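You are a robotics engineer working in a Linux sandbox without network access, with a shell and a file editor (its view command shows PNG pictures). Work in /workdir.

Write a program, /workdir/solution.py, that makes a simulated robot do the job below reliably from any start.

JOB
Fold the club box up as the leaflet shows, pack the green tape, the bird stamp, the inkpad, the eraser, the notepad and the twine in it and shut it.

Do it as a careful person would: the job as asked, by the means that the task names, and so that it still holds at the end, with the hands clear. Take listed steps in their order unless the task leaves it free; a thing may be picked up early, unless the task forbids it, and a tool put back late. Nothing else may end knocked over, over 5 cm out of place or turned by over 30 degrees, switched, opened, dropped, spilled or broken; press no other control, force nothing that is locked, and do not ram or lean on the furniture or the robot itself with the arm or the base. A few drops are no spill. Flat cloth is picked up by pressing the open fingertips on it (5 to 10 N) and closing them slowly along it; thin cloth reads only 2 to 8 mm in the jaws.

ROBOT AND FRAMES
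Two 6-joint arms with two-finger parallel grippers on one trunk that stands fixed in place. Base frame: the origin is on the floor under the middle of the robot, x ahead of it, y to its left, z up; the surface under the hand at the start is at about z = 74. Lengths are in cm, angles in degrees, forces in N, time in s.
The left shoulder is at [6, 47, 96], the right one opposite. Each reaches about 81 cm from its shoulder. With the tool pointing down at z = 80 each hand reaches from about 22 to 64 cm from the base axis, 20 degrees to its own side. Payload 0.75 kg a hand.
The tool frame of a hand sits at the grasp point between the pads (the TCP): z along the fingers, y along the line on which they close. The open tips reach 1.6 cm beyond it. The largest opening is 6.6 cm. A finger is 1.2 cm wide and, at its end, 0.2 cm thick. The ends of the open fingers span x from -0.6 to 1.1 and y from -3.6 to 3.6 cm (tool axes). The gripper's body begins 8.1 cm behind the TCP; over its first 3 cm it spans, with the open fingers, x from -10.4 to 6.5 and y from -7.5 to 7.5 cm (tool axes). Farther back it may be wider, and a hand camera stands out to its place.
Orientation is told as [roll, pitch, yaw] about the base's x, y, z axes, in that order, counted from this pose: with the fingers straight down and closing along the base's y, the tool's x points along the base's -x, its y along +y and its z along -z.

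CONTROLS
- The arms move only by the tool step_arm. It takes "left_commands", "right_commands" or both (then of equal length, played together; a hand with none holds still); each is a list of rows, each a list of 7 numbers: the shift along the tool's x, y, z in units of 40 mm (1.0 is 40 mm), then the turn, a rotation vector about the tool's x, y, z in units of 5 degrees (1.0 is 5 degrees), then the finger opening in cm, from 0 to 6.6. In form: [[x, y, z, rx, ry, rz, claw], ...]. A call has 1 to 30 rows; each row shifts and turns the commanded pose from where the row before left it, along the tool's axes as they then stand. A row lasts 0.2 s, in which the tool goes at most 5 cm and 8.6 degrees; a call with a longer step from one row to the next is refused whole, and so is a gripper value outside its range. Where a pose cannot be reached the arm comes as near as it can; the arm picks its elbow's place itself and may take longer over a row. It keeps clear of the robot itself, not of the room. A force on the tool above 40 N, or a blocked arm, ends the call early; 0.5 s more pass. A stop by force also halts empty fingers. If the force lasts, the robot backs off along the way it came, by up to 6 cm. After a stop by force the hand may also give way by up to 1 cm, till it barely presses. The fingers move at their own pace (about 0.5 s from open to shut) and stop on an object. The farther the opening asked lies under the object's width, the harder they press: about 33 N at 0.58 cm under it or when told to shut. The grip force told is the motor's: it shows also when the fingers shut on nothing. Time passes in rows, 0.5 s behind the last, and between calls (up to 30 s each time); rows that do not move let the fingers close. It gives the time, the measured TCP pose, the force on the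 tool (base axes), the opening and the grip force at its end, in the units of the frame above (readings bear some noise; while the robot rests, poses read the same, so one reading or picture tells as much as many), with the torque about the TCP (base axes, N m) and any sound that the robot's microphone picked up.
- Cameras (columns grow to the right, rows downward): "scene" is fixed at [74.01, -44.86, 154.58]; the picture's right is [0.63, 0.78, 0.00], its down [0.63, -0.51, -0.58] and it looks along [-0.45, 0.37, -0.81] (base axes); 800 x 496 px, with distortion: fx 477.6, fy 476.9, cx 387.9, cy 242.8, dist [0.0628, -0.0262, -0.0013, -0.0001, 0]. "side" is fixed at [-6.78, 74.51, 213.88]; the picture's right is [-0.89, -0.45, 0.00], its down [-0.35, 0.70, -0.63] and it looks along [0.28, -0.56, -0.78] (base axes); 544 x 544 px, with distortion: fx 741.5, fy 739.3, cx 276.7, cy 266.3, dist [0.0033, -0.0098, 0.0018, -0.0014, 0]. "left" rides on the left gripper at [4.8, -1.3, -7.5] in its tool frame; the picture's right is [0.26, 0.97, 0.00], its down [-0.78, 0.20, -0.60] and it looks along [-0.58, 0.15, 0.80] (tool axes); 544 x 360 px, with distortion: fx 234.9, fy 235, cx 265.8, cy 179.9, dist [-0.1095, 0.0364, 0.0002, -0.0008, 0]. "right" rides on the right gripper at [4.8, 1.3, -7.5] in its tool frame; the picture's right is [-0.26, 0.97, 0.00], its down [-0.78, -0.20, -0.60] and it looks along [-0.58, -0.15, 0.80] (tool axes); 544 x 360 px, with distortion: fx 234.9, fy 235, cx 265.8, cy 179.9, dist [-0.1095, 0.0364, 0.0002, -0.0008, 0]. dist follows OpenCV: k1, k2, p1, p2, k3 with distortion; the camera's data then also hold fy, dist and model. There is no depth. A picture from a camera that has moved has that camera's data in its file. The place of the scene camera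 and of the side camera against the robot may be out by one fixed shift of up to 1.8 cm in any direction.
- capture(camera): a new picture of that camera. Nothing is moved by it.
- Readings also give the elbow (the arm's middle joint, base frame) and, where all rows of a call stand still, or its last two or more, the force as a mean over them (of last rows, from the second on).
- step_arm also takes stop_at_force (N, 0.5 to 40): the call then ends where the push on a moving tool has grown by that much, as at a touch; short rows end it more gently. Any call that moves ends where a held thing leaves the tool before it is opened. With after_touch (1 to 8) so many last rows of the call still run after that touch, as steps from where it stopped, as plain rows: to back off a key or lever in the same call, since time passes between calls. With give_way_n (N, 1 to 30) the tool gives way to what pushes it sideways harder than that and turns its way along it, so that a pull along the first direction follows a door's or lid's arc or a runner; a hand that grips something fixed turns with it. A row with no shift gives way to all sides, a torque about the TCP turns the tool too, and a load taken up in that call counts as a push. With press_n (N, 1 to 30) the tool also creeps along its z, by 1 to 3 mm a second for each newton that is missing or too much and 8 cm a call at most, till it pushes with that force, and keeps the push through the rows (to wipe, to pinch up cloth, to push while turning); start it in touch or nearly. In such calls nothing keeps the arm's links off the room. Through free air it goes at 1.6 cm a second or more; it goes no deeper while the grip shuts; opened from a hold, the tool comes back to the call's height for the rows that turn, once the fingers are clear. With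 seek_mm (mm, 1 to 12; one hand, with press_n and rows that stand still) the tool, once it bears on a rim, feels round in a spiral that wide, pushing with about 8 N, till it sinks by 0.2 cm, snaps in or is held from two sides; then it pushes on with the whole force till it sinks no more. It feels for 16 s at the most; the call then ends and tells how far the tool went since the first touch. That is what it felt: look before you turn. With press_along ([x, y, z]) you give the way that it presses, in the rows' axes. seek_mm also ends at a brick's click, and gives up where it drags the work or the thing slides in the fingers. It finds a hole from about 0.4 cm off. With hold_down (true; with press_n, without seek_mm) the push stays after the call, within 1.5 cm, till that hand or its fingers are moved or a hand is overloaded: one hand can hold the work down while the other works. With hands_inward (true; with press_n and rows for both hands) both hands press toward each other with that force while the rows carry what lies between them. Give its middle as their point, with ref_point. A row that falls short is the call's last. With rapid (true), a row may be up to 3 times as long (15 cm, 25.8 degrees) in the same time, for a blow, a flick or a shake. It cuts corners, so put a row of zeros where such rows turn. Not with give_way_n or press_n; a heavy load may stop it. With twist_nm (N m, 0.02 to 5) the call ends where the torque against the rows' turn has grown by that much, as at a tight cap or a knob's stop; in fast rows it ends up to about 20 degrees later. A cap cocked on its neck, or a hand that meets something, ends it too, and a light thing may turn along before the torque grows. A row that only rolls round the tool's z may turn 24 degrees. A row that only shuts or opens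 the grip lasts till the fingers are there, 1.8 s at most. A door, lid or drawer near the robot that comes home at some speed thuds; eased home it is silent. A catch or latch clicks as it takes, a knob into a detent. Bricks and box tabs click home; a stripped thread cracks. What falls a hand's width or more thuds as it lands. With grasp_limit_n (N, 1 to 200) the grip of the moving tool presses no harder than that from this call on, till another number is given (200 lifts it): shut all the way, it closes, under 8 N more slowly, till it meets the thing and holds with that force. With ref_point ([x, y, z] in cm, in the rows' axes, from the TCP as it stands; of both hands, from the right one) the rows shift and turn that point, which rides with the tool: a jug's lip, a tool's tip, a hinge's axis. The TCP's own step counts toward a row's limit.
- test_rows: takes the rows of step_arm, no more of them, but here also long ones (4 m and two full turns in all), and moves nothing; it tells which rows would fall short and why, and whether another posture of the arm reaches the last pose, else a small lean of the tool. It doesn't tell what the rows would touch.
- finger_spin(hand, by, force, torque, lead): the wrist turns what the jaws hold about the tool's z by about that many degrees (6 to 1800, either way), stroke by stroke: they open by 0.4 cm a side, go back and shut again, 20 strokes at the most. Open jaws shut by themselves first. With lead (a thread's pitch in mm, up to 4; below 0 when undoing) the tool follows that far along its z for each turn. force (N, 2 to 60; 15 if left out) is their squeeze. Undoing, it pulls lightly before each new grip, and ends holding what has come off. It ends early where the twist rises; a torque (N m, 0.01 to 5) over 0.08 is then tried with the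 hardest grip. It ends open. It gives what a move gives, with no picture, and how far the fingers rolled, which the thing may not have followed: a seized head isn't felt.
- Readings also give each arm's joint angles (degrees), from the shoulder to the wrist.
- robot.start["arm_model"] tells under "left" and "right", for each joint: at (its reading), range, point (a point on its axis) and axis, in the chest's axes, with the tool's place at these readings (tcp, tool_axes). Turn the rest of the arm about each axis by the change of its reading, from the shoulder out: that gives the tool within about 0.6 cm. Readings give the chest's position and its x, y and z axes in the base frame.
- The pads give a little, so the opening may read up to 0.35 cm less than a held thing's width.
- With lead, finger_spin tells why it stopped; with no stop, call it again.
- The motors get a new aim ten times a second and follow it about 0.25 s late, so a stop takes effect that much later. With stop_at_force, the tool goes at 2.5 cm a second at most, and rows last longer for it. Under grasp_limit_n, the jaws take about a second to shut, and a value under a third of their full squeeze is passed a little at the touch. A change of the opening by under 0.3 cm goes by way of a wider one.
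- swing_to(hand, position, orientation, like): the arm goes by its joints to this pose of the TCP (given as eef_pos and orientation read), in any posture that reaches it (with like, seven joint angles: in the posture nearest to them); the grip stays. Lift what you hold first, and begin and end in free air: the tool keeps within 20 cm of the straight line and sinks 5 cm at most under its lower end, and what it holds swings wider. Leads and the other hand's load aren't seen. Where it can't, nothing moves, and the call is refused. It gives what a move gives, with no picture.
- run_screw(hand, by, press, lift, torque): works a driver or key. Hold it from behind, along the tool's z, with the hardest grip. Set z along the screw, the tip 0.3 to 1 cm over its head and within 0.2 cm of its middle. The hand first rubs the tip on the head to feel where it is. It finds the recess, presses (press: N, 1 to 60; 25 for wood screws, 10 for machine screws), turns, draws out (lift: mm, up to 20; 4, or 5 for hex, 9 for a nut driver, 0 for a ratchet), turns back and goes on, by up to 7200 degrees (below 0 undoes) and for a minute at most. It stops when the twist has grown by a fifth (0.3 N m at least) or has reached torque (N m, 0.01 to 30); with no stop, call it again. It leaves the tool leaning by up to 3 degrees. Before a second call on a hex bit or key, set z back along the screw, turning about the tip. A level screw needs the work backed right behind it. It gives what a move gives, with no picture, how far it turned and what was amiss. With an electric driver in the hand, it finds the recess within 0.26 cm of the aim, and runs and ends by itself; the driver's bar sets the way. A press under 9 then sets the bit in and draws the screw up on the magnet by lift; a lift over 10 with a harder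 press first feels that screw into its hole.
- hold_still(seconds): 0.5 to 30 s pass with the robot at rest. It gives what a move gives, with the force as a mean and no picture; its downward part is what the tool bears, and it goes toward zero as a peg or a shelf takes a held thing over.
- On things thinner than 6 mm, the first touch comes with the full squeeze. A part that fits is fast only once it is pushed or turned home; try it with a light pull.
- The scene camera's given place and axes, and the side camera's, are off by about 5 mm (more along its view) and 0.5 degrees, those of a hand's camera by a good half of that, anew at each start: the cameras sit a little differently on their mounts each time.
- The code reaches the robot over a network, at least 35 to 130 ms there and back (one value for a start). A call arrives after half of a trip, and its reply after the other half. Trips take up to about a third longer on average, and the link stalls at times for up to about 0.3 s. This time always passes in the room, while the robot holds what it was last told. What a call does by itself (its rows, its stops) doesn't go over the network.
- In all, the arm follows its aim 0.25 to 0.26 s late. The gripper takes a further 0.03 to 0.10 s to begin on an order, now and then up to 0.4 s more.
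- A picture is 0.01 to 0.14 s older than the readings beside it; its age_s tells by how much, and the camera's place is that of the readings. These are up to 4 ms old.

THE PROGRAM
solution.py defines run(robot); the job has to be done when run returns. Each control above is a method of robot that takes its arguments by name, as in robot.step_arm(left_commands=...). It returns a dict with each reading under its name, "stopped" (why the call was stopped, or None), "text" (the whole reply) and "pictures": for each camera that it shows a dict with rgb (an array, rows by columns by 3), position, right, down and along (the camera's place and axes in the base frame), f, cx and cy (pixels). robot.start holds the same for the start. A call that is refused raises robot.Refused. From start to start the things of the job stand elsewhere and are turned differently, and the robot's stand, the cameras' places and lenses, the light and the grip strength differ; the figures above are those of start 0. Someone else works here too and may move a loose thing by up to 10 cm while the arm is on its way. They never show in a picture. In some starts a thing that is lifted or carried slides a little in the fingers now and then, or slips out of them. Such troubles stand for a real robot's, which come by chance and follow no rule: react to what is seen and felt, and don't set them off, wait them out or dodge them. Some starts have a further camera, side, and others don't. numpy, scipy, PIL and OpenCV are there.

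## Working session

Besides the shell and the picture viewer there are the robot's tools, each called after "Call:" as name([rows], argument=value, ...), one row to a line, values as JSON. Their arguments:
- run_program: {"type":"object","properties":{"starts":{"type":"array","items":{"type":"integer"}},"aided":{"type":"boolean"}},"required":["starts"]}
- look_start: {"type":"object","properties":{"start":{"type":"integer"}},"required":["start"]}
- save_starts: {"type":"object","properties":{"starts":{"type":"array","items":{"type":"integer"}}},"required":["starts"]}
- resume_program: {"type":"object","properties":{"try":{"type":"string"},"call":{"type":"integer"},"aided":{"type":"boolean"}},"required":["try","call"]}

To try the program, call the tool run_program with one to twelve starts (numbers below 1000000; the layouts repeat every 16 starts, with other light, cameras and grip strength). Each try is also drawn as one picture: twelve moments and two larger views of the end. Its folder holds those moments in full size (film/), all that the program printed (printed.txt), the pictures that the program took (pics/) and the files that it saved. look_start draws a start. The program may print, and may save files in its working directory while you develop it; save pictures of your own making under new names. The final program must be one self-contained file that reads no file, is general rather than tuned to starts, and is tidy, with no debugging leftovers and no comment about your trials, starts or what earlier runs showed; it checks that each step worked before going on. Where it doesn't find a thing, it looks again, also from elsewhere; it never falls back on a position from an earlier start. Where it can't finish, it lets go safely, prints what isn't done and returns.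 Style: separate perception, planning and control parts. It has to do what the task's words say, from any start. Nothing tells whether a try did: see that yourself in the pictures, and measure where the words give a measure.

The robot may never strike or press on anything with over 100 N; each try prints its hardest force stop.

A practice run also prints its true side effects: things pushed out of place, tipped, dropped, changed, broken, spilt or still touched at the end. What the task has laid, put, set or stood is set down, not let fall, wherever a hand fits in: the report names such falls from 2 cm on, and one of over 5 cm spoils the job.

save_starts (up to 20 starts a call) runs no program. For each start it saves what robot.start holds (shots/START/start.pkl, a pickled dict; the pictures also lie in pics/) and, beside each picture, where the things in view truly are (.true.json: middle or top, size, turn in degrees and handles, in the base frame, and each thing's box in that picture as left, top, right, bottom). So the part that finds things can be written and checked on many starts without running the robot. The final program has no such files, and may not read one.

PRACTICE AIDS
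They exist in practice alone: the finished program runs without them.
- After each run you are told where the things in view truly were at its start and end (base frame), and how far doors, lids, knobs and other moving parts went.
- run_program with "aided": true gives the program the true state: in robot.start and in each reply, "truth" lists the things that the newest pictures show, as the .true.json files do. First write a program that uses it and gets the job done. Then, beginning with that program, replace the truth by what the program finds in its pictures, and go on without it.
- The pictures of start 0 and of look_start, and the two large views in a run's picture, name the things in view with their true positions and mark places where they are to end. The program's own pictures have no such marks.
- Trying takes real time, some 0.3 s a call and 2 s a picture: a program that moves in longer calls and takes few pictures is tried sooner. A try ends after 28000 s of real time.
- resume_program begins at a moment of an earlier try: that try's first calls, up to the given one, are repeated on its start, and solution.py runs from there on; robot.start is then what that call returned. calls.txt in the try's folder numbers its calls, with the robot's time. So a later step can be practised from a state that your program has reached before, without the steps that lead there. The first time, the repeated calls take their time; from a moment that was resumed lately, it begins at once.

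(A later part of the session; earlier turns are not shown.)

```bash
cd /workdir && cat lib/vision.py lib/world.py
```

```text
from scipy.ndimage import gaussian_filter1d, map_coordinates
from scipy.optimize import least_squares
from card import *

# ---------------------------------------------------------------------------------------------
# Perception: pictures
# ---------------------------------------------------------------------------------------------
TABLE = 74.0
TIP = pose((0.6, 0.0, 1.6))       # the middle of the fingertips in the robot's tool frame


class Picture:
    """One camera picture with its lens, its stated pose and its colour measures."""

    def __init__(self, camera, data):
        self.camera = camera
        self.rgb = np.asarray(data["rgb"])
        self.height, self.width = self.rgb.shape[:2]
        self.f = vec(data["f"], data.get("fy", data["f"]))
        self.centre = vec(data["cx"], data["cy"])
        self.dist = np.array(data.get("dist", np.zeros(5)), float)
        u, _, vt = np.linalg.svd(np.stack([data["right"], data["down"], data["along"]], 1))
        self.stated = pose(data["position"], u @ vt)
        self.log = np.log(cv2.GaussianBlur(self.rgb.astype(np.float32), (0, 0), 0.6) + 6)
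        red, green, blue = np.moveaxis(self.log, 2, 0)
        self.pink = (red - green) + 0.45 * (blue - green)
        self.light = self.log.mean(2)
        self.red = red
        wood = (red > np.log(70)) & (blue - green < -0.22) & (red - green > 0.03) & (red - green < 0.45)
        known = wood.mean() > 0.02
        self.pink_limit = (np.median(self.pink[wood]) if known else -0.02) + 0.125
        self.dark = np.percentile(red, 90) + np.log(0.33)

    def project(self, camera_pose, points):
        """Pixels of world points; NaN for those behind the camera or far outside its view."""
        local = apply(inverse(camera_pose), points)
        depth = np.where(local[..., 2] > 0.3, local[..., 2], np.nan)
        x, y = local[..., 0] / depth, local[..., 1] / depth
        r2 = x * x + y * y
        r2 = np.where(r2 < 1.6 * ((self.width ** 2 + self.height ** 2) / 4 / self.f[0] ** 2), r2, np.nan)
        k1, k2, p1, p2, k3 = self.dist
        k = 1 + r2 * (k1 + r2 * (k2 + r2 * k3))
        bent = np.stack([x * k + 2 * p1 * x * y + p2 * (r2 + 2 * x * x),
                         y * k + p1 * (r2 + 2 * y * y) + 2 * p2 * x * y], -1)
        return bent * self.f + self.centre

    def holds(self, pixels, margin=3):
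        return ((pixels[..., 0] >= margin) & (pixels[..., 0] < self.width - margin)
                & (pixels[..., 1] >= margin) & (pixels[..., 1] < self.height - margin))

    @staticmethod
    def sample(image, pixels):
        pixels = np.nan_to_num(pixels, nan=-1.0)
        return map_coordinates(image, [pixels[..., 1], pixels[..., 0]], order=1, mode="nearest")

    def normals(self, camera_pose, points, along, outward):
        """Pixels of edge points and the unit normals of the edges in the picture."""
        pixels = self.project(camera_pose, points)
        t = self.project(camera_pose, points + 0.02 * along) - pixels
        n = np.stack([t[:, 1], -t[:, 0]], 1)
        n /= np.linalg.norm(n, axis=1)[:, None] + 1e-12
        side = ((self.project(camera_pose, points + 0.02 * outward) - pixels) * n).sum(1)
        return pixels, n * np.where(side < 0, -1, 1)[:, None]


def finger_edges(opening):
    """Points, directions and outward sides of the fingertips' edges, in the tip frame."""
    rows = []
    for s in (1, -1):
        y = s * opening / 2
        rows += [((x, y, 0), X, (0, -s, 1)) for x in np.linspace(-0.28, 0.29, 5)]
        far, near = vec(-0.356, s * 0.097, -1), vec(0.203, s * 0.426, -1)
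        for t in np.linspace(0.3, 3, 8):
            rows.append((vec(-0.47, y, 0) + t * far, far, (-1, -0.5 * s, 0)))
            rows.append((vec(0.48, y + s * 0.32, 0) + t * near, near, (1, 0.2 * s, 0)))
    return [np.array(column, float) for column in zip(*rows)]


def mount_shift(picture, mount, opening):
    """How far a hand's camera sits from its stated place, from where it sees its own fingers."""
    points, along, outward = finger_edges(opening)
    shift = np.zeros(3)
    for reach in (16, 8, 4, 3):
        pixels, n = picture.normals(pose(shift) @ mount, points, along, outward)
        s = np.arange(-reach - 2, reach + 2.01, 0.25)
        profile = np.exp(picture.sample(picture.light, pixels[:, None] + s[:, None] * n[:, None]))
        slope = 4 * gaussian_filter1d(profile, 2, order=1, axis=1)
        found = pixels + s[slope.argmax(1)][:, None] * n
        good = slope.max(1) > 6

        def misfit(x):
            return np.r_[((picture.project(pose(x) @ mount, points) - found) * n).sum(1) * good, x / 0.6]
        shift = least_squares(misfit, shift, loss="cauchy", f_scale=reach / 6).x
    return shift, float(np.mean(good & (np.abs(misfit(shift)[:len(good)]) < 1)))


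def first_hits(frames, origin, points):
    """The nearest panel on each ray from origin through a point, and its distance in ray lengths."""
    best, nearest = np.full(len(points), -1), np.full(len(points), np.inf)
    for index, name in enumerate(NAMES):
        back = inverse(frames[name])
        o = apply(back, origin)
        d = apply(back, points) - o
        t = (CARD / 2 - o[2]) / np.where(np.abs(d[:, 2]) > 1e-9, d[:, 2], 1e-9)
        spot = o[:2] + t[:, None] * d[:, :2]
        outline = OUTLINES[name]
        near = np.flatnonzero((t > 0) & (t < nearest) & (spot >= outline[:, :2].min(0)).all(1)
                              & (spot <= outline[:, :2].max(0)).all(1))
        hit = near[inside(outline, spot[near])]
        if index == 0:
            for slot in SLOTS:
                hit = hit[~inside(np.array(slot), spot[hit])]
        best[hit], nearest[hit] = index, t[hit]
    return best, nearest


class Edges:
    """The edges of the box that a camera sees, as sample points with their picture normals."""

    def __init__(self, picture, camera_pose, frames, subset=None):
        index = np.arange(len(EDGE_PANEL)) if subset is None else subset
        panel, beyond = EDGE_PANEL[index], EDGE_BEYOND[index]
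        T = np.array([frames[name] for name in NAMES])
        points = np.einsum("nij,nj->ni", T[panel, :3, :3], EDGE_POINT[index]) + T[panel, :3, 3]
        outward = np.einsum("nij,nj->ni", T[panel, :3, :3], EDGE_NORMAL[index])
        face = T[panel, :3, 2]
        along = np.cross(outward, face)
        origin = camera_pose[:3, 3]
        distance = np.linalg.norm(points - origin, axis=1)
        ray = (points - origin) / distance[:, None]
        facing = -(ray * face).sum(1)
        across = np.cross(along, ray)
        across *= (np.sign((across * outward).sum(1)) / (np.linalg.norm(across, axis=1) + 1e-9))[:, None]
        probe = across * np.maximum(2.0 * distance / picture.f[0], 0.1)[:, None]
        hits, depths = first_hits(frames, origin, np.vstack([points - probe, points + probe]))
        inner, outer = np.split(hits, 2)
        behind = (np.split(depths, 2)[1] - 1) * distance
        fold = np.abs((face * T[outer, :3, 2]).sum(1)) < 0.95
        self.silhouette = outer < 0
        seen = (inner == panel) & (np.abs(facing) > 0.08) & (
            self.silhouette | ((outer == beyond) & fold) | ((outer != beyond) & (behind > 0.4)))
        points = points + face * (np.sign(facing) * CARD / 2)[:, None]
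        points += outward * np.where((beyond >= 0) & (outer != beyond), CARD / 2, 0.0)[:, None]
        pixels, normals = picture.normals(camera_pose, points, along, across)
        seen &= picture.holds(pixels) & np.isfinite(normals).all(1)
        self.index, self.panel, self.points = index[seen], panel[seen], points[seen]
        self.pixels, self.normals, self.silhouette = pixels[seen], normals[seen], self.silhouette[seen]
        self.gradient = np.stack([((picture.project(camera_pose, self.points + 0.01 * axis) - self.pixels)
                                   * self.normals).sum(1) / 0.01 for axis in np.eye(3)], 1)
        self.gradient = np.nan_to_num(self.gradient)

    def strengths(self, picture, offsets):
        """How much each place along each normal looks like that edge, and whether it can be seen."""
        s = np.r_[offsets[0] - 0.5 * np.arange(8, 0, -1), offsets, offsets[-1] + 0.5 * np.arange(1, 9)]
        places = self.pixels[:, None] + s[:, None] * self.normals[:, None]
        pink, light, red = (picture.sample(image, places) for image in (picture.pink, picture.light, picture.red))
        clear = (red > picture.dark) & picture.holds(places, 1)
        inner, middle, outer = np.s_[:, 3:-13], np.s_[:, 8:-8], np.s_[:, 13:-3]
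        card_inside, card_outside = pink[inner] > picture.pink_limit, pink[outer] > picture.pink_limit
        colour_step = -2 * gaussian_filter1d(pink, 1.5, order=1, axis=1)[middle] / 0.035
        light_step = np.abs(2 * gaussian_filter1d(light, 1.5, order=1, axis=1))[middle] / 0.02
        strength = np.where(self.silhouette[:, None], colour_step * (card_inside & ~card_outside),
                            light_step * (card_inside & card_outside))
        visible = clear[inner] & clear[outer]
        return strength * visible, visible
from vision import *
from kin import *

HANDS = ("left", "right")


class World:
    """What is known of the box, its creases and the errors of arms and cameras, with covariance."""
    BOX, ANGLES = slice(0, 6), slice(6, 20)
    ERRORS = {"left": slice(20, 38), "right": slice(38, 56), "scene": slice(56, 62), "side": slice(62, 68)}
    ARM_SPREAD = [1.0, 1.0, 1.0, 3.0, 2.0, 3.5] + [0.25] * 3 + [0.3] * 3 + [0.06] * 3 + [0.35] * 3
    CAMERA_SPREAD = [1.1] * 3 + [0.5] * 3
    lying = "floor"
    PICTURE_SPREAD = vec(0.04, 0.04, 0.04, 0.12, 0.12, 0.12)

    def __init__(self, start):
        chest = vec(*start["chest position"])
        self.kinematics = {h: Kinematics(start["arm_model"][h], chest) for h in HANDS}
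        self.x = np.zeros(68)
        self.x[2] = TABLE
        spread = [2, 2, 0.01, 0.03, 0.03, 5] + [0.05] * len(HINGES) + 2 * self.ARM_SPREAD + 2 * self.CAMERA_SPREAD
        self.P = np.diag(np.square(spread, dtype=float))
        self.mount, self.shift = {}, {}

    def set_mount(self, hand, picture, reading):
        self.mount[hand] = inverse(tool_pose(reading, hand) @ TIP) @ picture.stated
        self.shift[hand], quality = mount_shift(picture, self.mount[hand], reading[hand + "_gripper_width"])
        return quality

    @property
    def box(self):
        return self.box_pose(self.x)

    @staticmethod
    def box_pose(x):
        return pose(x[:3], turn(Z, x[5]) @ turn(Y, x[4]) @ turn(X, x[3]))

    @property
    def angles(self):
        return dict(zip(HINGES, self.x[self.ANGLES]))

    def frames(self, x=None):
        x = self.x if x is None else x
        return self.frames_at(self.box_pose(x), dict(zip(HINGES, x[self.ANGLES])))

    def frames_at(self, box, angles):
        """The panels' frames; box is the pose of the panel that lies on the table."""
        return panel_frames(box @ inverse(panel_frames(np.eye(4), angles)[self.lying]), angles)

    def expect(self, name, angle, spread):
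        """Forget a crease's angle and expect another."""
        i = 6 + HINGES.index(name)
        self.x[i] = angle
        self.P[i, :] = self.P[:, i] = 0
        self.P[i, i] = spread ** 2

    def put(self, box):
        """Note that the box has been moved to a pose."""
        self.x[:3] = box[:3, 3]
        self.x[3:6] = Rot.from_matrix(box[:3, :3]).as_euler("xyz", degrees=True)

    def loosen(self, shift=0.0, yaw=0.0, angles=None):
        """Allow for the box and its creases having moved."""
        for i, spread in ((0, shift), (1, shift), (5, yaw)):
            self.P[i, i] += spread ** 2
        for name, spread in (angles or {}).items():
            self.P[(6 + HINGES.index(name),) * 2] += spread ** 2

    def _corrections(self, hand, x):
        e = x[self.ERRORS[hand]]
        middle = vec(35, 0, TABLE)
        R = from_rotvec(e[9:12])
        return e[:6], pose(e[6:9] + middle - R @ middle, R), TIP @ pose(e[12:15], from_rotvec(e[15:18]))

    def tip(self, hand, q, x=None):
        """The true pose of the fingertips at these joint readings."""
        offsets, before, after = self._corrections(hand, self.x if x is None else x)
        return before @ self.kinematics[hand].forward(q + offsets)[0] @ after

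    def joints_for(self, hand, tip, q):
        """The joint readings at which the fingertips truly have this pose; None if out of reach."""
        offsets, before, after = self._corrections(hand, self.x)
        solved = self.kinematics[hand].solve(inverse(before) @ tip @ inverse(after), q + offsets)
        return None if solved is None else solved - offsets

    def attach(self, picture, q=None):
        """Note the arm's posture in a hand camera's picture."""
        if picture.camera in HANDS:
            stated_tool = picture.stated @ inverse(TIP @ self.mount[picture.camera])
            solved = self.kinematics[picture.camera].solve(stated_tool, q)
            picture.q = q if solved is None else solved

    def camera_pose(self, picture, x=None):
        x = self.x if x is None else x
        name = picture.camera
        if name in HANDS:
            return self.tip(name, picture.q, x) @ pose(self.shift[name]) @ self.mount[name]
        e = x[self.ERRORS[name]]
        return pose(picture.stated[:3, 3] + e[:3], from_rotvec(e[3:]) @ picture.stated[:3, :3])

    @staticmethod
    def _twists(function, x, indices):
        """Spatial velocity of a pose per unit of each of these state entries."""
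        back, twists = inverse(function(x)), []
        for i in indices:
            moved = x.copy()
            moved[i] += 1e-3
            D = (function(moved) @ back - np.eye(4)) / 1e-3
            twists.append([*D[:3, 3], D[2, 1], D[0, 2], D[1, 0]])
        return np.array(twists)

    def _linearise(self, picture, x, own):
        """The seen edges of a picture, and how they shift with the state and the picture's own error."""
        def camera(state, error=own):
            return self.camera_pose(picture, state) @ pose(error[:3], from_rotvec(error[3:]))
        frames = self.frames(x)
        edges = Edges(picture, camera(x), frames)
        wrench = np.hstack([edges.gradient, np.cross(edges.points, edges.gradient)])
        J = np.zeros((len(wrench), len(x)))
        J[:, :6] = wrench @ self._twists(self.box_pose, x, range(6)).T
        for i, name in enumerate(HINGES):
            parent, point, axis, _ = PANELS[name]
            w = np.radians(frames[parent][:3, :3] @ axis)
            twist = np.r_[np.cross(apply(frames[parent], vec(*point, CARD / 2)), w), w]
            J[:, 6 + i] = (wrench @ twist) * (np.isin(edges.panel, CARRIED[name]) - float(name == self.lying))
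        errors = self.ERRORS[picture.camera]
        J[:, errors] = -wrench @ self._twists(camera, x, range(errors.start, errors.stop)).T
        return edges, J, -wrench @ self._twists(lambda error: camera(x, error), own, range(6)).T

    def update(self, pictures, start=None):
        """Fit the state to the box's edges in these pictures. Returns the share of edges found."""
        size, count = len(self.x), len(pictures)
        prior = np.r_[self.x, np.zeros(6 * count)]
        covariance = np.zeros((len(prior),) * 2)
        covariance[:size, :size] = self.P
        covariance[size:, size:] = np.diag(np.tile(self.PICTURE_SPREAD ** 2, count))
        information = np.linalg.inv(covariance)
        state = prior.copy()
        if start is not None:
            state[:size] = start
        for limit in (40, 28, 20, 14, 9, 6, 4, 3, 2.5, 2.5):
            rows, misses, scales, report = [], [], [], []
            for k, picture in enumerate(pictures):
                own = slice(size + 6 * k, size + 6 * k + 6)
                edges, J_state, J_own = self._linearise(picture, state[:size], state[own])
                J = np.zeros((len(J_state), len(state)))
                J[:, :size], J[:, own] = J_state, J_own
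                reach = np.clip(2.5 * np.sqrt(((J @ covariance) * J).sum(1)), 2.5, limit)
                offsets = np.arange(-limit, limit + 0.01, 0.5)
                strength, visible = edges.strengths(picture, offsets)
                score = np.minimum(strength, 2 + 0.2 * strength) * np.exp(-0.7 * (offsets / reach[:, None]) ** 2)
                score[:, 1:-1] *= (strength[:, 1:-1] >= strength[:, :-2]) & (strength[:, 1:-1] >= strength[:, 2:])
                score *= (np.abs(offsets) <= reach[:, None]) & (strength > 1)
                best = score[:, 1:-1].argmax(1) + 1
                row = np.arange(len(best))
                a, b, c = (strength[row, best + d] for d in (-1, 0, 1))
                miss = offsets[best] + 0.25 * np.clip((a - c) / (a - 2 * b + c - 1e-9), -1, 1)
                found = score[row, best] > 0
                weight = np.where(edges.silhouette, 1.0, 0.6)[found] / 1.3
                rows.append(J[found] * weight[:, None])
                misses.append(miss[found] * weight)
                scales.append(np.maximum(0.7, reach[found] / 4) * weight)
                edges.visible, edges.found = visible[:, len(offsets) // 2], found & (np.abs(miss) < 1.5)
                report.append(edges)
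            J, miss, scale = np.vstack(rows), np.concatenate(misses), np.concatenate(scales)
            step = np.zeros(len(state))
            for _ in range(6):
                weight = 1 / (1 + ((miss - J @ step) / scale) ** 2) / np.maximum(1, scale)
                H = information + J.T @ (J * weight[:, None])
                step = np.linalg.solve(H, J.T @ (weight * miss) + information @ (prior - state))
            state += step
        self.x, self.P = state[:size], np.linalg.inv(H)[:size, :size]
        self.P = (self.P + self.P.T) / 2
        self.edges = report
        return sum(e.found.sum() for e in report) / max(1, sum((e.visible | e.found).sum() for e in report))
```

```bash
cd /workdir && cat lib/dev.py lib/ex.py util.py show.py t12.py solution.py
```

```text
"""development harness: logging, checkpoints, overlays"""
import sys, os, pickle, time, traceback
from motion import *
from PIL import Image
np.set_printoptions(precision=2,suppress=True,linewidth=200)
SH={'left side':'side+','right side':'side-','left front ear':'front ear+','right front ear':'front ear-','left back ear':'back ear+','right back ear':'back ear-','front wall':'front','wall top':'top','inner wall':'inner','back wall':'back','lid':'lid','lid flap':'flap','left lid wing':'wing+','right lid wing':'wing-'}
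def log(*a):
    with open('log.txt','a') as f: print(*[np.round(x,2) if isinstance(x,(float,np.floating)) else x for x in a],file=f)
class Link:
    def __init__(s,robot,calls=0): s._r=robot; s.calls=calls; s.start=robot.start; s.Refused=robot.Refused; s.truth=robot.start.get('truth'); s.last=robot.start
    def __getattr__(s,n):
        if n.startswith('_'): raise AttributeError(n)
        def f(**k):
            s.calls+=1; r=getattr(s._r,n)(**k); s.truth=r.get('truth',s.truth)
            if 'time_s' in r: s.last=r
            if r.get('stopped') or any('out of reach' in key for key in r): log('   STOP',s.calls,[l[:260] for l in r['text'].split('\n') if 'stop' in l or 'reach' in l or 'note' in l])
            for key in r:
                if 'sound' in key or 'heard' in key or 'microphone' in key: log('   SOUND',key,r[key])
            return r
        return f
def tstr(link):
    o=[]
    for t in link.truth or []:
        if t['name']=='club box': o.append('box %s %s t%s'%(t['centre'],t['yaw'],t['tilt']))
        elif 'now' in t and abs(t['now'])>.4: o.append('%s=%.0f'%(SH.get(t['name'][9:],t['name']),t['now']))
    return ' '.join(o)
def tang(link): return {SH[t['name'][9:]]:t['now'] for t in link.truth or [] if 'now' in t and t['name'][9:] in SH}
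def overlay(W,p,e=None,k=1):
    im=p.rgb.copy()
    if k!=1: im=cv2.resize(im,None,fx=k,fy=k,interpolation=cv2.INTER_CUBIC)
    if e is None: e=Edges(p,W.camera_pose(p),W.frames()); e.found=e.visible=np.ones(len(e.pixels),bool)
    for u,f,v,s in zip(e.pixels,e.found,e.visible,e.silhouette):
        cv2.circle(im,(int((u[0]+.5)*k),int((u[1]+.5)*k)),1,((0,150,0) if s else (0,0,255)) if f else (255,0,0) if v else (120,120,120),-1)
    return im
def aim(tilt,az,yaz):
    a=np.radians(az); return turn([np.sin(a),-np.cos(a),0],tilt)@turn(Z,yaz)@TOOL_DOWN
class Dev:
    def __init__(s,robot,resume=None):
        if resume:
            s.W,arms,calls=pickle.load(open('/workdir/runs/%s.ck'%resume,'rb')); s.link=Link(robot,calls)
            s.M=Mover.__new__(Mover); s.M.robot,s.M.world,s.M.arms,s.M.reading=s.link,s.W,arms,robot.start; return
        s.link=Link(robot); st=robot.start; s.W=W=World(st); s.M=Mover(s.link,W,st)
        pics=[Picture(c,p) for c,p in st['pictures'].items()]
        for p in pics:
            if p.camera in HANDS: log('mount',W.set_mount(p.camera,p,st),W.shift[p.camera]); W.attach(p,s.M.arms[p.camera].q)
        t=[t for t in st['truth'] if t['name']=='club box'][0]; W.x[:2]=t['centre'][:2]; W.x[5]=t['yaw']+90
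        W.P[0,0]=W.P[1,1]=.05**2; W.P[5,5]=.3**2
        log('fit',W.update(pics),W.x[:6])
    def ck(s,name):
        pickle.dump((s.W,s.M.arms,s.link.calls),open(name+'.ck','wb')); log('CK',name,s.link.calls)
    def B(s,p,R=None): return s.W.box@pose(p,R)
    def st(s,h,tag=''):
        a=s.M.arms[h]; Bi=inverse(s.W.box)
        log(s.link.calls,tag,h[0],'tip',(Bi@s.M.tip(h))[:3,3],'F',Bi[:3,:3]@a.force,'w',a.width,'|',tstr(s.link))
    def look(s,*cams,fit=True):
        ps=[s.M.picture(c) for c in cams]
        pickle.dump((s.W,ps,s.link.truth),open('look%03d.pk'%s.link.calls,'wb'))
        if fit:
            q=s.W.update(ps); log(s.link.calls,'look',cams,q,s.W.x[:6],{k:round(v) for k,v in s.W.angles.items() if abs(v)>.5},'|',tstr(s.link))
        for i,p in enumerate(ps): Image.fromarray(overlay(s.W,p,s.W.edges[i]) if fit else p.rgb).save('o%03d_%s.png'%(s.link.calls,p.camera))
        return ps
def guard(f):
    def run(robot):
        try: f(robot)
        except Exception: log("ERR",[(f.name,f.lineno) for f in traceback.extract_tb(sys.exc_info()[2])],traceback.format_exc().strip().split("\n")[-1][:300])
    return run
def startno(): return int(os.getcwd().split('start')[-1].split('_')[0].split('/')[0])
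def tbox(link):
    t=[t for t in link.truth or [] if t['name']=='club box']
    return t[0] if t else None
def record(d):
    """log command minus reading and joint torques after each follow"""
    M=d.M; old=M.follow; data=[]
    def follow(paths,*a,**k):
        old(paths,*a,**k)
        for h in paths:
            arm=M.arms[h]; T,J=arm.kinematics.jacobian(arm.q); r=M.reading
            tau=np.degrees(J[:3]).T@np.array(r[h+'_force'])/100+J[3:].T@np.array(r[h+'_ft_torque'])
            data.append((h,arm.command-arm.q,tau,arm.q.copy()))
        pickle.dump(data,open('stiff.pk','wb'))
    M.follow=follow
from shape import *
from scipy.spatial import cKDTree
def clear(W,hands,skip=()):
    """design check: hands = {name:(tip pose, opening)}"""
    out=[]; P={h:apply(T,hand_points(w)) for h,(T,w) in hands.items()}; F=W.frames()
    for h,p in P.items():
        T=hands[h][0]; wrist=apply(T,[-.6,0,-21.6]); nb=len(BODY_POINTS)
        plat=np.hypot(np.maximum(p[:,0]-17,0),np.maximum(p[:,2]-83.3,0)).min()
        ds={n:panel_distance(n,F[n],p).min() for n in NAMES if n not in skip}
        out.append('%s reach %.0f plat %.1f low %.2f body %.1f %s'%(h[0],np.linalg.norm(wrist-W.kinematics[h].shoulder),plat,p[:,2].min()-74,p[-nb:,2].min()-74,' '.join('%s:%.1f'%(n,v) for n,v in ds.items() if v<.8)))
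    if len(P)==2: out.append('hands %.1f'%cKDTree(P['left']).query(P['right'])[0].min())
    return ' | '.join(out)
"""dev wrapper of the folder: truth logging, dry runs"""
from dev import *
from fold import *
class F(Folder):
    def __init__(s,robot,resume=None):
        s.d=Dev(robot,resume); s.link=s.d.link; s.W=s.world=s.d.W; s.M=s.mover=s.d.M; s.ck=s.d.ck; s.last={}
    def note(s,h,*tag):
        a=s.M.arms[h]; Bi=inverse(s.W.box); t=tbox(s.link); A=tang(s.link)
        ch=' '.join('%s=%.0f'%(k,v) for k,v in A.items() if abs(v-s.last.get(k,0))>1.5); s.last.update({k:v for k,v in A.items() if abs(v-s.last.get(k,0))>1.5})
        log(s.link.calls,*tag,h[0],(Bi@s.M.tip(h))[:3,3],'F',(Bi[:3,:3]@a.force).round().astype(int),'w',a.width,s.M.reading.get(h+'_grip_force'),'|',t and '%s %s %s'%(t['centre'],t['yaw']+90,t['tilt'] or ''),ch)
    def snap(s,*cams):
        for c in cams: Image.fromarray(s.M.picture(c).rgb).save('s%03d_%s.png'%(s.link.calls,c))
    def look(s,*cams,shift=.4,yaw=1.5):
        W=s.W; W.loosen(shift,yaw)
        for k,v in tang(s.link).items():
            if abs(v)>1.5 or abs(W.angles[k])>1.5: W.expect(k,v,4)
        ps=[s.M.picture(c) for c in cams]; pickle.dump((W,ps,s.link.truth),open('look%03d.pk'%s.link.calls,'wb'))
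        q=W.update(ps); t=tbox(s.link); A=tang(s.link)
        log(s.link.calls,'look',*cams,q,W.x[[0,1,5]],t and (t['centre'][:2],t['yaw']+90),' '.join('%s:%.0f/%.0f'%(k,W.angles[k],v) for k,v in A.items() if abs(v)>1.5))
        for i,p in enumerate(ps): Image.fromarray(overlay(W,p,W.edges[i])).save('o%03d_%s.png'%(s.link.calls,p.camera))
class DryMover(Mover):
    def follow(s,paths,grips=None,free=False,**o):
        for h,path in paths.items():
            a=s.arms[h]; g=list(np.atleast_1d((grips or {}).get(h,a.grip))); g=(g+g[-1:]*len(path))[:len(path)]
            if 'grasp_limit_n' in o and g[-1]==0: g=[6.1]*len(path)
            for i,(q,w) in enumerate(zip(path,g)):
                a.q=a.aim=q; a.width=a.grip=w
                if i%s.every==0 or i==len(path)-1: s.scan(h)
            s.rows+=len(path)+3
    def scan(s,h):
        W=s.world; T=s.tip(h); p=apply(T,hand_points(s.arms[h].width)); o=OTHER[h]; F_=W.frames(); nb=len(BODY_POINTS)
        v={'reach':60.5-np.linalg.norm(apply(T,[-.6,0,-21.6])-W.kinematics[h].shoulder),'plat':np.hypot(np.maximum(p[:,0]-17,0),np.maximum(p[:,2]-83.3,0)).min(),
           'body':p[-nb:,2].min()-74,'hands':cKDTree(apply(s.tip(o),hand_points(s.arms[o].width))).query(p[::3])[0].min()}
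        v.update({n:panel_distance(n,F_[n],p[p[:,2]<95]).min() for n in NAMES if (p[:,2]<95).any()})
        for k,x in v.items(): s.worst[k]=min(x,s.worst.get(k,99))
    def wait(s,t): s.rows+=5*t
class Dry(Folder):
    def __init__(s,box=None,start=5):
        sys.path.append('/workdir'); from util import load
        st=load(start); s.W=s.world=W=World(st); s.M=s.mover=DryMover(None,W,st); s.M.worst={}; s.M.rows=0; s.M.every=2
        B=s.WORK_POSE if box is None else box; W.x[:2]=B[:2,3]; W.x[5]=to_rotvec(B[:3,:3])[2]
    def note(s,h,*tag):
        w=s.M.worst; print('%4.0f'%(s.M.rows/5),h[0],*[round(x,1) if isinstance(x,float) else x for x in tag],'|',' '.join('%s %.1f'%(k,v) for k,v in w.items() if v<{'reach':6,'plat':4,'body':3,'hands':6}.get(k,.5))); s.M.worst={}
    def look(s,*a,**k): pass
    def ck(s,n): pass
    def set(s,**k):
        for n,v in k.items():
            for h in HINGES:
                if h.replace(' ','_').rstrip('+-')==n: s.W.expect(h,v,1)
import numpy as np, cv2, pickle, json
from PIL import Image
def load(s): return pickle.load(open(f'/workdir/shots/{s}/start.pkl','rb'))
def truth(s):
    d={}
    import glob
    for f in glob.glob(f'/workdir/shots/{s}/pics/*.true.json'):
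        for t in json.load(open(f))['things']: d.setdefault(t['name'],t)
    return d
def proj(p,P):
    P=np.asarray(P,float); d=P-np.asarray(p['position'])
    x=d@np.asarray(p['right']); y=d@np.asarray(p['down']); z=d@np.asarray(p['along'])
    x=x/z;y=y/z; k1,k2,p1,p2,k3=p['dist']; r2=x*x+y*y; k=1+k1*r2+k2*r2*r2+k3*r2**3
    xd=x*k+2*p1*x*y+p2*(r2+2*x*x); yd=y*k+p1*(r2+2*y*y)+2*p2*x*y
    return np.stack([p['f']*xd+p['cx'],p['fy']*yd+p['cy']],-1)
def ortho(p,x0,x1,y0,y1,z=74,s=15):
    xs=np.arange(x1,x0,-1/s); ys=np.arange(y1,y0,-1/s)
    X,Y=np.meshgrid(xs,ys,indexing='ij')
    uv=proj(p,np.stack([X,Y,np.full_like(X,z)],-1)).astype(np.float32)
    return cv2.remap(p['rgb'],uv[...,0],uv[...,1],cv2.INTER_CUBIC)
def save(n,a): Image.fromarray(np.ascontiguousarray(a)).save('/workdir/v/'+n+'.png')
def grid(ims,cols):
    h=max(i.shape[0] for i in ims); w=max(i.shape[1] for i in ims)
    rows=(len(ims)+cols-1)//cols
    G=np.zeros((rows*h,cols*w,3),np.uint8)
    for k,i in enumerate(ims): G[k//cols*h:k//cols*h+i.shape[0],k%cols*w:k%cols*w+i.shape[1]]=i
    return G
import sys,glob
from util import *
# show.py rundir cols scale pattern...
d=sys.argv[1]; cols=int(sys.argv[2]); k=float(sys.argv[3]); ims=[]
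for pat in sys.argv[4:]:
    crop=None
    if '@' in pat: pat,c=pat.split('@'); crop=list(map(int,c.split(',')))
    for f in sorted(glob.glob('runs/%s/%s'%(d,pat))):
        a=np.array(Image.open(f).convert('RGB'))
        if crop: a=a[crop[1]:crop[3],crop[0]:crop[2]]
        elif 'left' in f or 'right' in f: a=a[::-1,::-1]
        s=k*544/a.shape[1]; a=cv2.resize(np.ascontiguousarray(a),None,fx=s,fy=s,interpolation=cv2.INTER_AREA if s<1 else cv2.INTER_CUBIC)
        cv2.putText(a,f.split('/')[-1][:-4],(4,14),0,.5,(0,255,255),1); ims.append(a)
save('a',grid(ims,cols))
import sys; sys.path[:0]=['lib']
from seq import *
try:
    f=Dry(pose((34.6,-6.5,74),turn(Z,-2))); f.set(side=89,front_ear=90,back_ear=87,front=90,top=81,inner=99); f.rest('left'); f.rest('right'); f.M.worst={}
    old=f.note
    def note(h,*t): print(f.M.arms[h].q.round(),end=''); old(h,*t)
    f.note=note
    back(f); flap(f); wing(f,'right'); wing(f,'left'); f.set_down()
except Trouble as e: print(e)
print(f.W.kinematics['right'].limits)
import sys; sys.path[:0]=['/workdir/lib','/workdir']
from seq import *
@guard
def run(robot):
    f=F(robot,'033_start5/g')
    back(f); flap(f); wing(f,'right'); f.ck('j'); wing(f,'left'); f.ck('k'); f.set_down(); f.rest('right'); f.look('scene','left','right'); f.ck('l')
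```

```bash
cd /workdir && ls runs/034_start5 runs/034_start5/film; cat runs/034_start5/log.txt; cat runs/034_start5/printed.txt | tail -30; ls start0/pics v
```

```text
runs/034_start5:
calls.txt
film
film.png
h.ck
i.ck
j.ck
k.ck
l.ck
log.txt
look303.pk
look322.pk
look333.pk
look356.pk
look367.pk
look390.pk
look401.pk
look425.pk
look440.pk
o303_left.png
o303_right.png
o303_scene.png
o322_left.png
o322_right.png
o322_scene.png
o333_right.png
o356_right.png
o356_scene.png
o367_right.png
o390_right.png
o390_scene.png
o401_left.png
o425_left.png
o425_scene.png
o440_left.png
o440_right.png
o440_scene.png
pics
printed.txt
solution.py

runs/034_start5/film:
00_455s.png
01_479s.png
02_493s.png
03_527s.png
04_555s.png
05_587s.png
06_591s.png
07_622s.png
08_653s.png
09_718s.png
10_739s.png
11_739s.png
299 pinched r [ 1.4  -9.06  3.2 ] F [-2 -1  2] w 0.17 32.8 | [34.6, -6.6, 74.2] -2.0  side-=89 back ear-=87 top=81 inner=98 front=89 back ear+=86
300 carried r [ 1.51 -8.94  3.33] F [ 4  6 -5] w 0.17 32.9 | [28.6, -3.4, 74.2] -6.0  
303 look scene left right 0.9 [28.62 -3.36 -5.61] ([28.6, -3.4], -6.0) side-:92/89 back ear-:87/87 top:84/81 inner:98/98 front:89/89 back ear+:86/86
310 tipped 35.25 r [ 2.97 -9.15  5.03] F [-14 -12   3] w 0.17 32.7 | [29.1, -3.6, 76.6] -5.0 20 side-=91 lid=7 back=13
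311 tipped 64.62 r [ 5.87 -9.14  5.36] F [-16 -13   5] w 0.2 33.3 | [30.7, -4.0, 78.1] -3.0 44 lid=0 back=44
312 tipped 94.0 r [ 8.96 -9.05  4.79] F [-13 -11  11] w 0.2 33.1 | [33.5, -4.1, 79.7] -3.0 77 back ear+=88 back ear-=89 back=77 side+=89
314 back r [ 5.99 -9.11  5.46] F [11  9 -4] w 0.17 33.0 | [30.8, -3.7, 78.8] -5.0 51 side-=89 back ear-=87 lid=3 back ear+=86 back=48
316 let go r [ 6.45 -8.94 10.15] F [ 0  0 -5] w 2.98 0.0 | [29.9, -3.6, 77.6] -5.0 38 lid=0 back=38
322 look scene left right 0.94 [28.8  -3.43 -4.81] ([29.8, -3.5], -5.0) side+:89/89 side-:91/89 back ear+:85/86
CK h 322
327 pressed r [21.3  -4.42  0.21] F [ 8  8 22] w 6.53 0.0 | [29.9, -3.5, 77.6] -5.0 38 
328 squeezed r [21.25 -4.41  0.2 ] F [ 3  2 25] w 6.17 9.0 | [30.0, -3.6, 77.6] -5.0 38 
330 lifted r [19.95 -4.63  0.54] F [-4  0  7] w 1.35 0.3 | [30.8, -4.0, 77.5] -4.0 36 flap=2 back=36
332 up r [21.45 -4.55  4.74] F [-8 -7  1] w 6.6 0.0 | [29.5, -3.8, 77.4] -4.0 35 
333 look right 0.95 [28.74 -3.65 -4.47] ([29.5, -3.8], -4.0) flap:1/2 back ear-:86/86 back:32/35 side+:91/89
341 pin l [15.14  3.84  0.28] F [ 12 -12  16] w 0.0 24.6 | [29.6, -3.8, 77.4] -5.0 35 
346 under r [23.15 -5.62  1.67] F [-9 -6  4] w 4.0 0.4 | [29.6, -3.8, 77.4] -4.0 35 
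347 over 131.63 r [18.11 -4.58  4.03] F [ 9  5 -4] w 4.0 0.0 | [29.6, -3.8, 77.4] -4.0 35 
349 held 130.71 r [18.03 -4.56  4.18] F [ 7  4 -4] w 4.0 0.1 | [29.5, -3.8, 77.4] -4.0 35 
350 out r [22.52 -6.3   6.3 ] F [ 1  1 -5] w 4.0 0.1 | [29.5, -3.8, 77.4] -4.0 35 
356 look scene right 0.71 [28.52 -3.61 -4.45] ([29.4, -3.6], -4.0) side+:89/89 side-:91/89 back ear+:85/85
CK i 356
361 pressed r [16.4  -9.53  0.17] F [ 7  7 19] w 6.58 0.2 | [29.4, -3.6, 77.4] -4.0 35 
362 squeezed r [16.38 -9.69  0.19] F [ 5  2 22] w 5.88 8.5 | [29.4, -4.1, 77.4] -4.0 35 
364 lifted r [16.37 -9.41  1.16] F [-3 -7 22] w 5.62 8.9 | [29.4, -4.1, 77.4] -4.0 35 wing-=30
366 up r [16.54 -9.88  5.24] F [ 6  7 -3] w 6.55 0.1 | [29.4, -4.0, 77.4] -4.0 35 wing-=11
367 look right 0.95 [28.44 -3.79 -4.32] ([29.4, -4.0], -4.0) wing-:10/11 back ear-:86/86 flap:1/2 side-:89/89 back:35/35 side+:89/89
376 pin l [15.02  3.45  0.24] F [ 13 -11  16] w 0.0 26.0 | [29.6, -4.3, 77.4] -4.0 35 back=35
380 under r [ 16.34 -10.65   1.44] F [-5 -3  3] w 3.95 0.1 | [29.6, -4.3, 77.4] -4.0 35 
381 over 150.63 r [16.34 -4.83  2.88] F [-4 -7  6] w 3.98 0.4 | [29.6, -4.2, 77.4] -4.0 35 wing-=153
383 held 153.64 r [16.4  -4.62  2.84] F [-3 -4  4] w 3.98 0.5 | [29.6, -4.2, 77.4] -4.0 35 wing-=155
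384 out r [ 16.13 -10.78   6.68] F [ 6  4 -5] w 3.95 0.0 | [29.6, -4.2, 77.4] -4.0 35 wing-=91
390 look scene right 0.9 [28.54 -3.83 -4.56] ([29.4, -4.0], -4.0) side+:89/89 side-:91/89 back ear+:85/85
CK j 390
395 pressed l [16.28  9.42  0.2 ] F [  8 -10  25] w 6.55 0.1 | [29.7, -4.4, 77.4] -4.0 35 
396 squeezed l [16.28  9.57  0.2 ] F [ 2 -3 26] w 6.2 8.8 | [29.8, -4.1, 77.4] -4.0 35 
398 lifted l [16.21  9.24  1.09] F [-8  9 21] w 5.55 8.9 | [29.8, -4.0, 77.4] -4.0 35 wing+=28
400 up l [16.24  9.74  4.82] F [ 9 -9 -2] w 6.6 0.0 | [29.8, -4.0, 77.4] -5.0 34 wing+=10
401 look left 0.95 [28.79 -3.8  -5.12] ([29.8, -4.0], -5.0) wing+:9/10 back ear+:85/85 flap:1/2 side+:89/89 back:34/34 wing-:91/91 back ear-:86/86
410 pin r [15.   -3.6   0.19] F [ 4  5 15] w 0.0 25.6 | [29.8, -4.0, 77.4] -5.0 35 
415 under l [16.41 10.51  1.56] F [-8  5  2] w 4.0 0.2 | [29.7, -4.0, 77.4] -5.0 35 
416 over 149.13 l [16.73  4.66  3.08] F [-9  9  4] w 4.0 0.4 | [29.8, -4.0, 77.4] -5.0 35 wing+=151
418 held 151.93 l [16.77  4.45  3.04] F [-7  7  4] w 4.0 0.6 | [29.7, -4.1, 77.4] -5.0 35 wing+=153
419 out l [16.39 10.61  6.81] F [ 8 -4 -4] w 4.0 0.0 | [29.7, -4.1, 77.4] -5.0 35 wing+=90
425 look scene left 0.94 [28.84 -4.06 -5.1 ] ([29.7, -4.1], -5.0) side+:89/89 side-:91/89 back ear+:85/85
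CK k 425
433 pinched r [ 3.72 -9.21  5.14] F [3 5 0] w 0.2 32.4 | [29.6, -4.3, 77.3] -5.0 34 
434 down r [ 1.81 -8.99  4.08] F [4 3 3] w 0.17 33.2 | [28.7, -4.0, 75.4] -5.0 13 
440 look scene left right 0.87 [28.65 -4.13 -5.11] ([28.5, -4.0], -5.0) side+:87/89 wing+:88/90 wing-:96/91 back ear+:85/85
CK l 440
start0/pics:
000_left.json
000_left.png
000_right.json
000_right.png
000_scene.json
000_scene.png
000_side.json
000_side.png

v:
a.png
all1.png
all2.png
b.png
leaf.png
o0.png
```

View /workdir/start0/pics/000_scene.png

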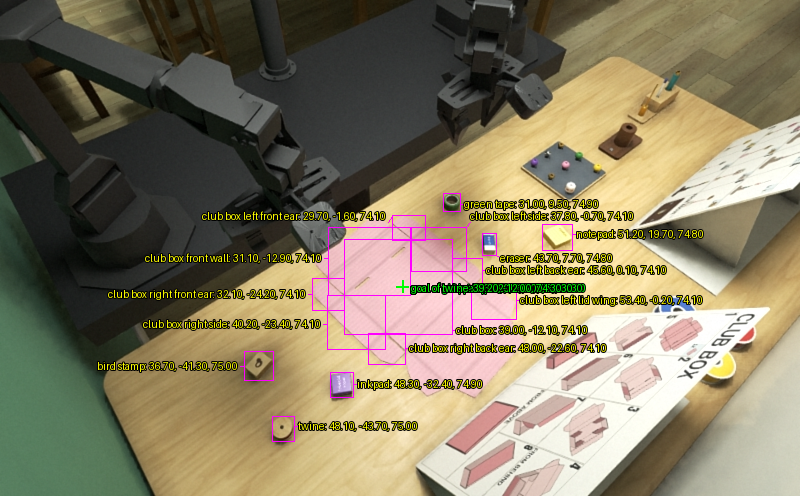

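View /workdir/v/leaf.png

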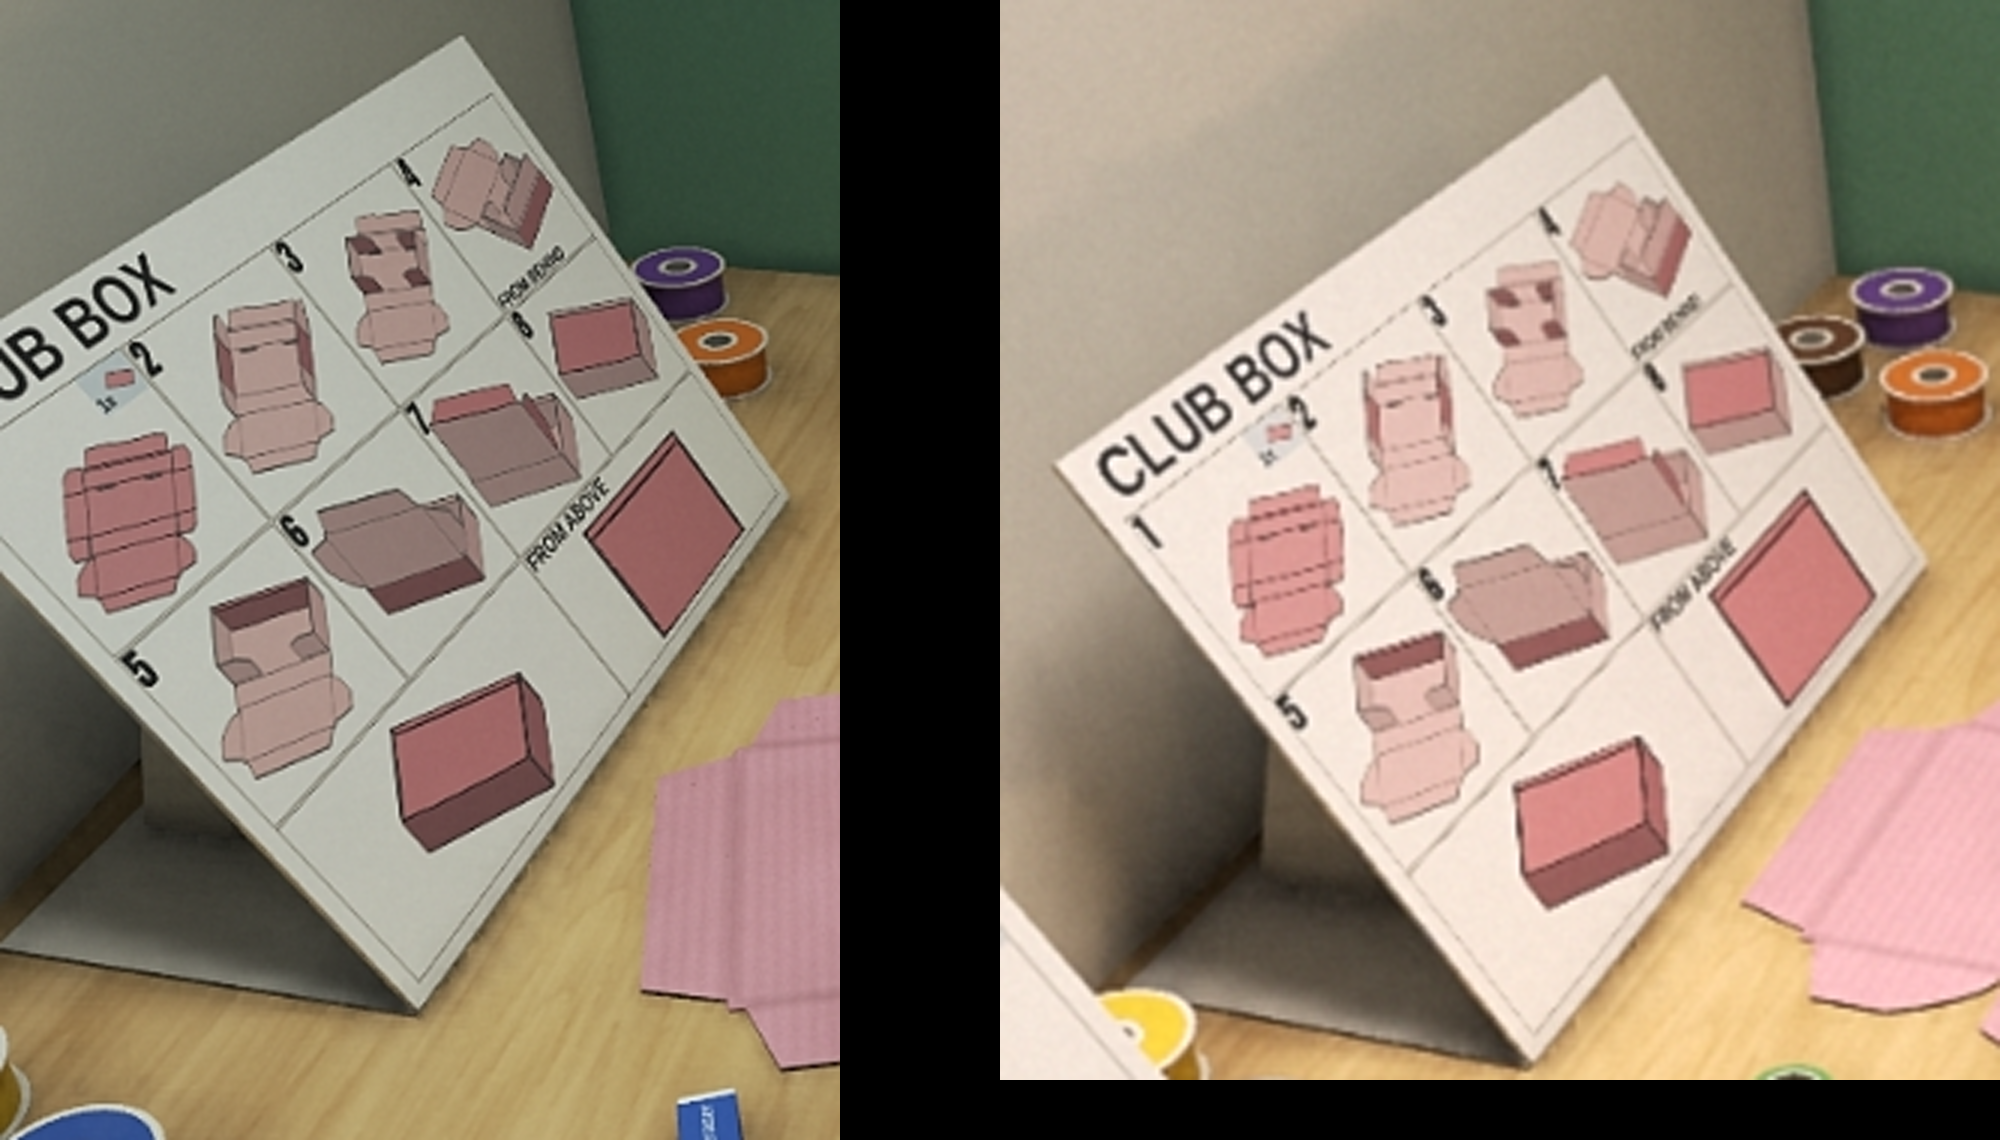

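```bash
cd /workdir && python show.py 034_start5 3 1 'o322_scene.png@230,130,600,400' 'o333_right.png' 'o356_right.png' 'o440_scene.png@230,130,600,400' 'o440_left.png' 'o440_right.png'
```

```text
(no output)
```

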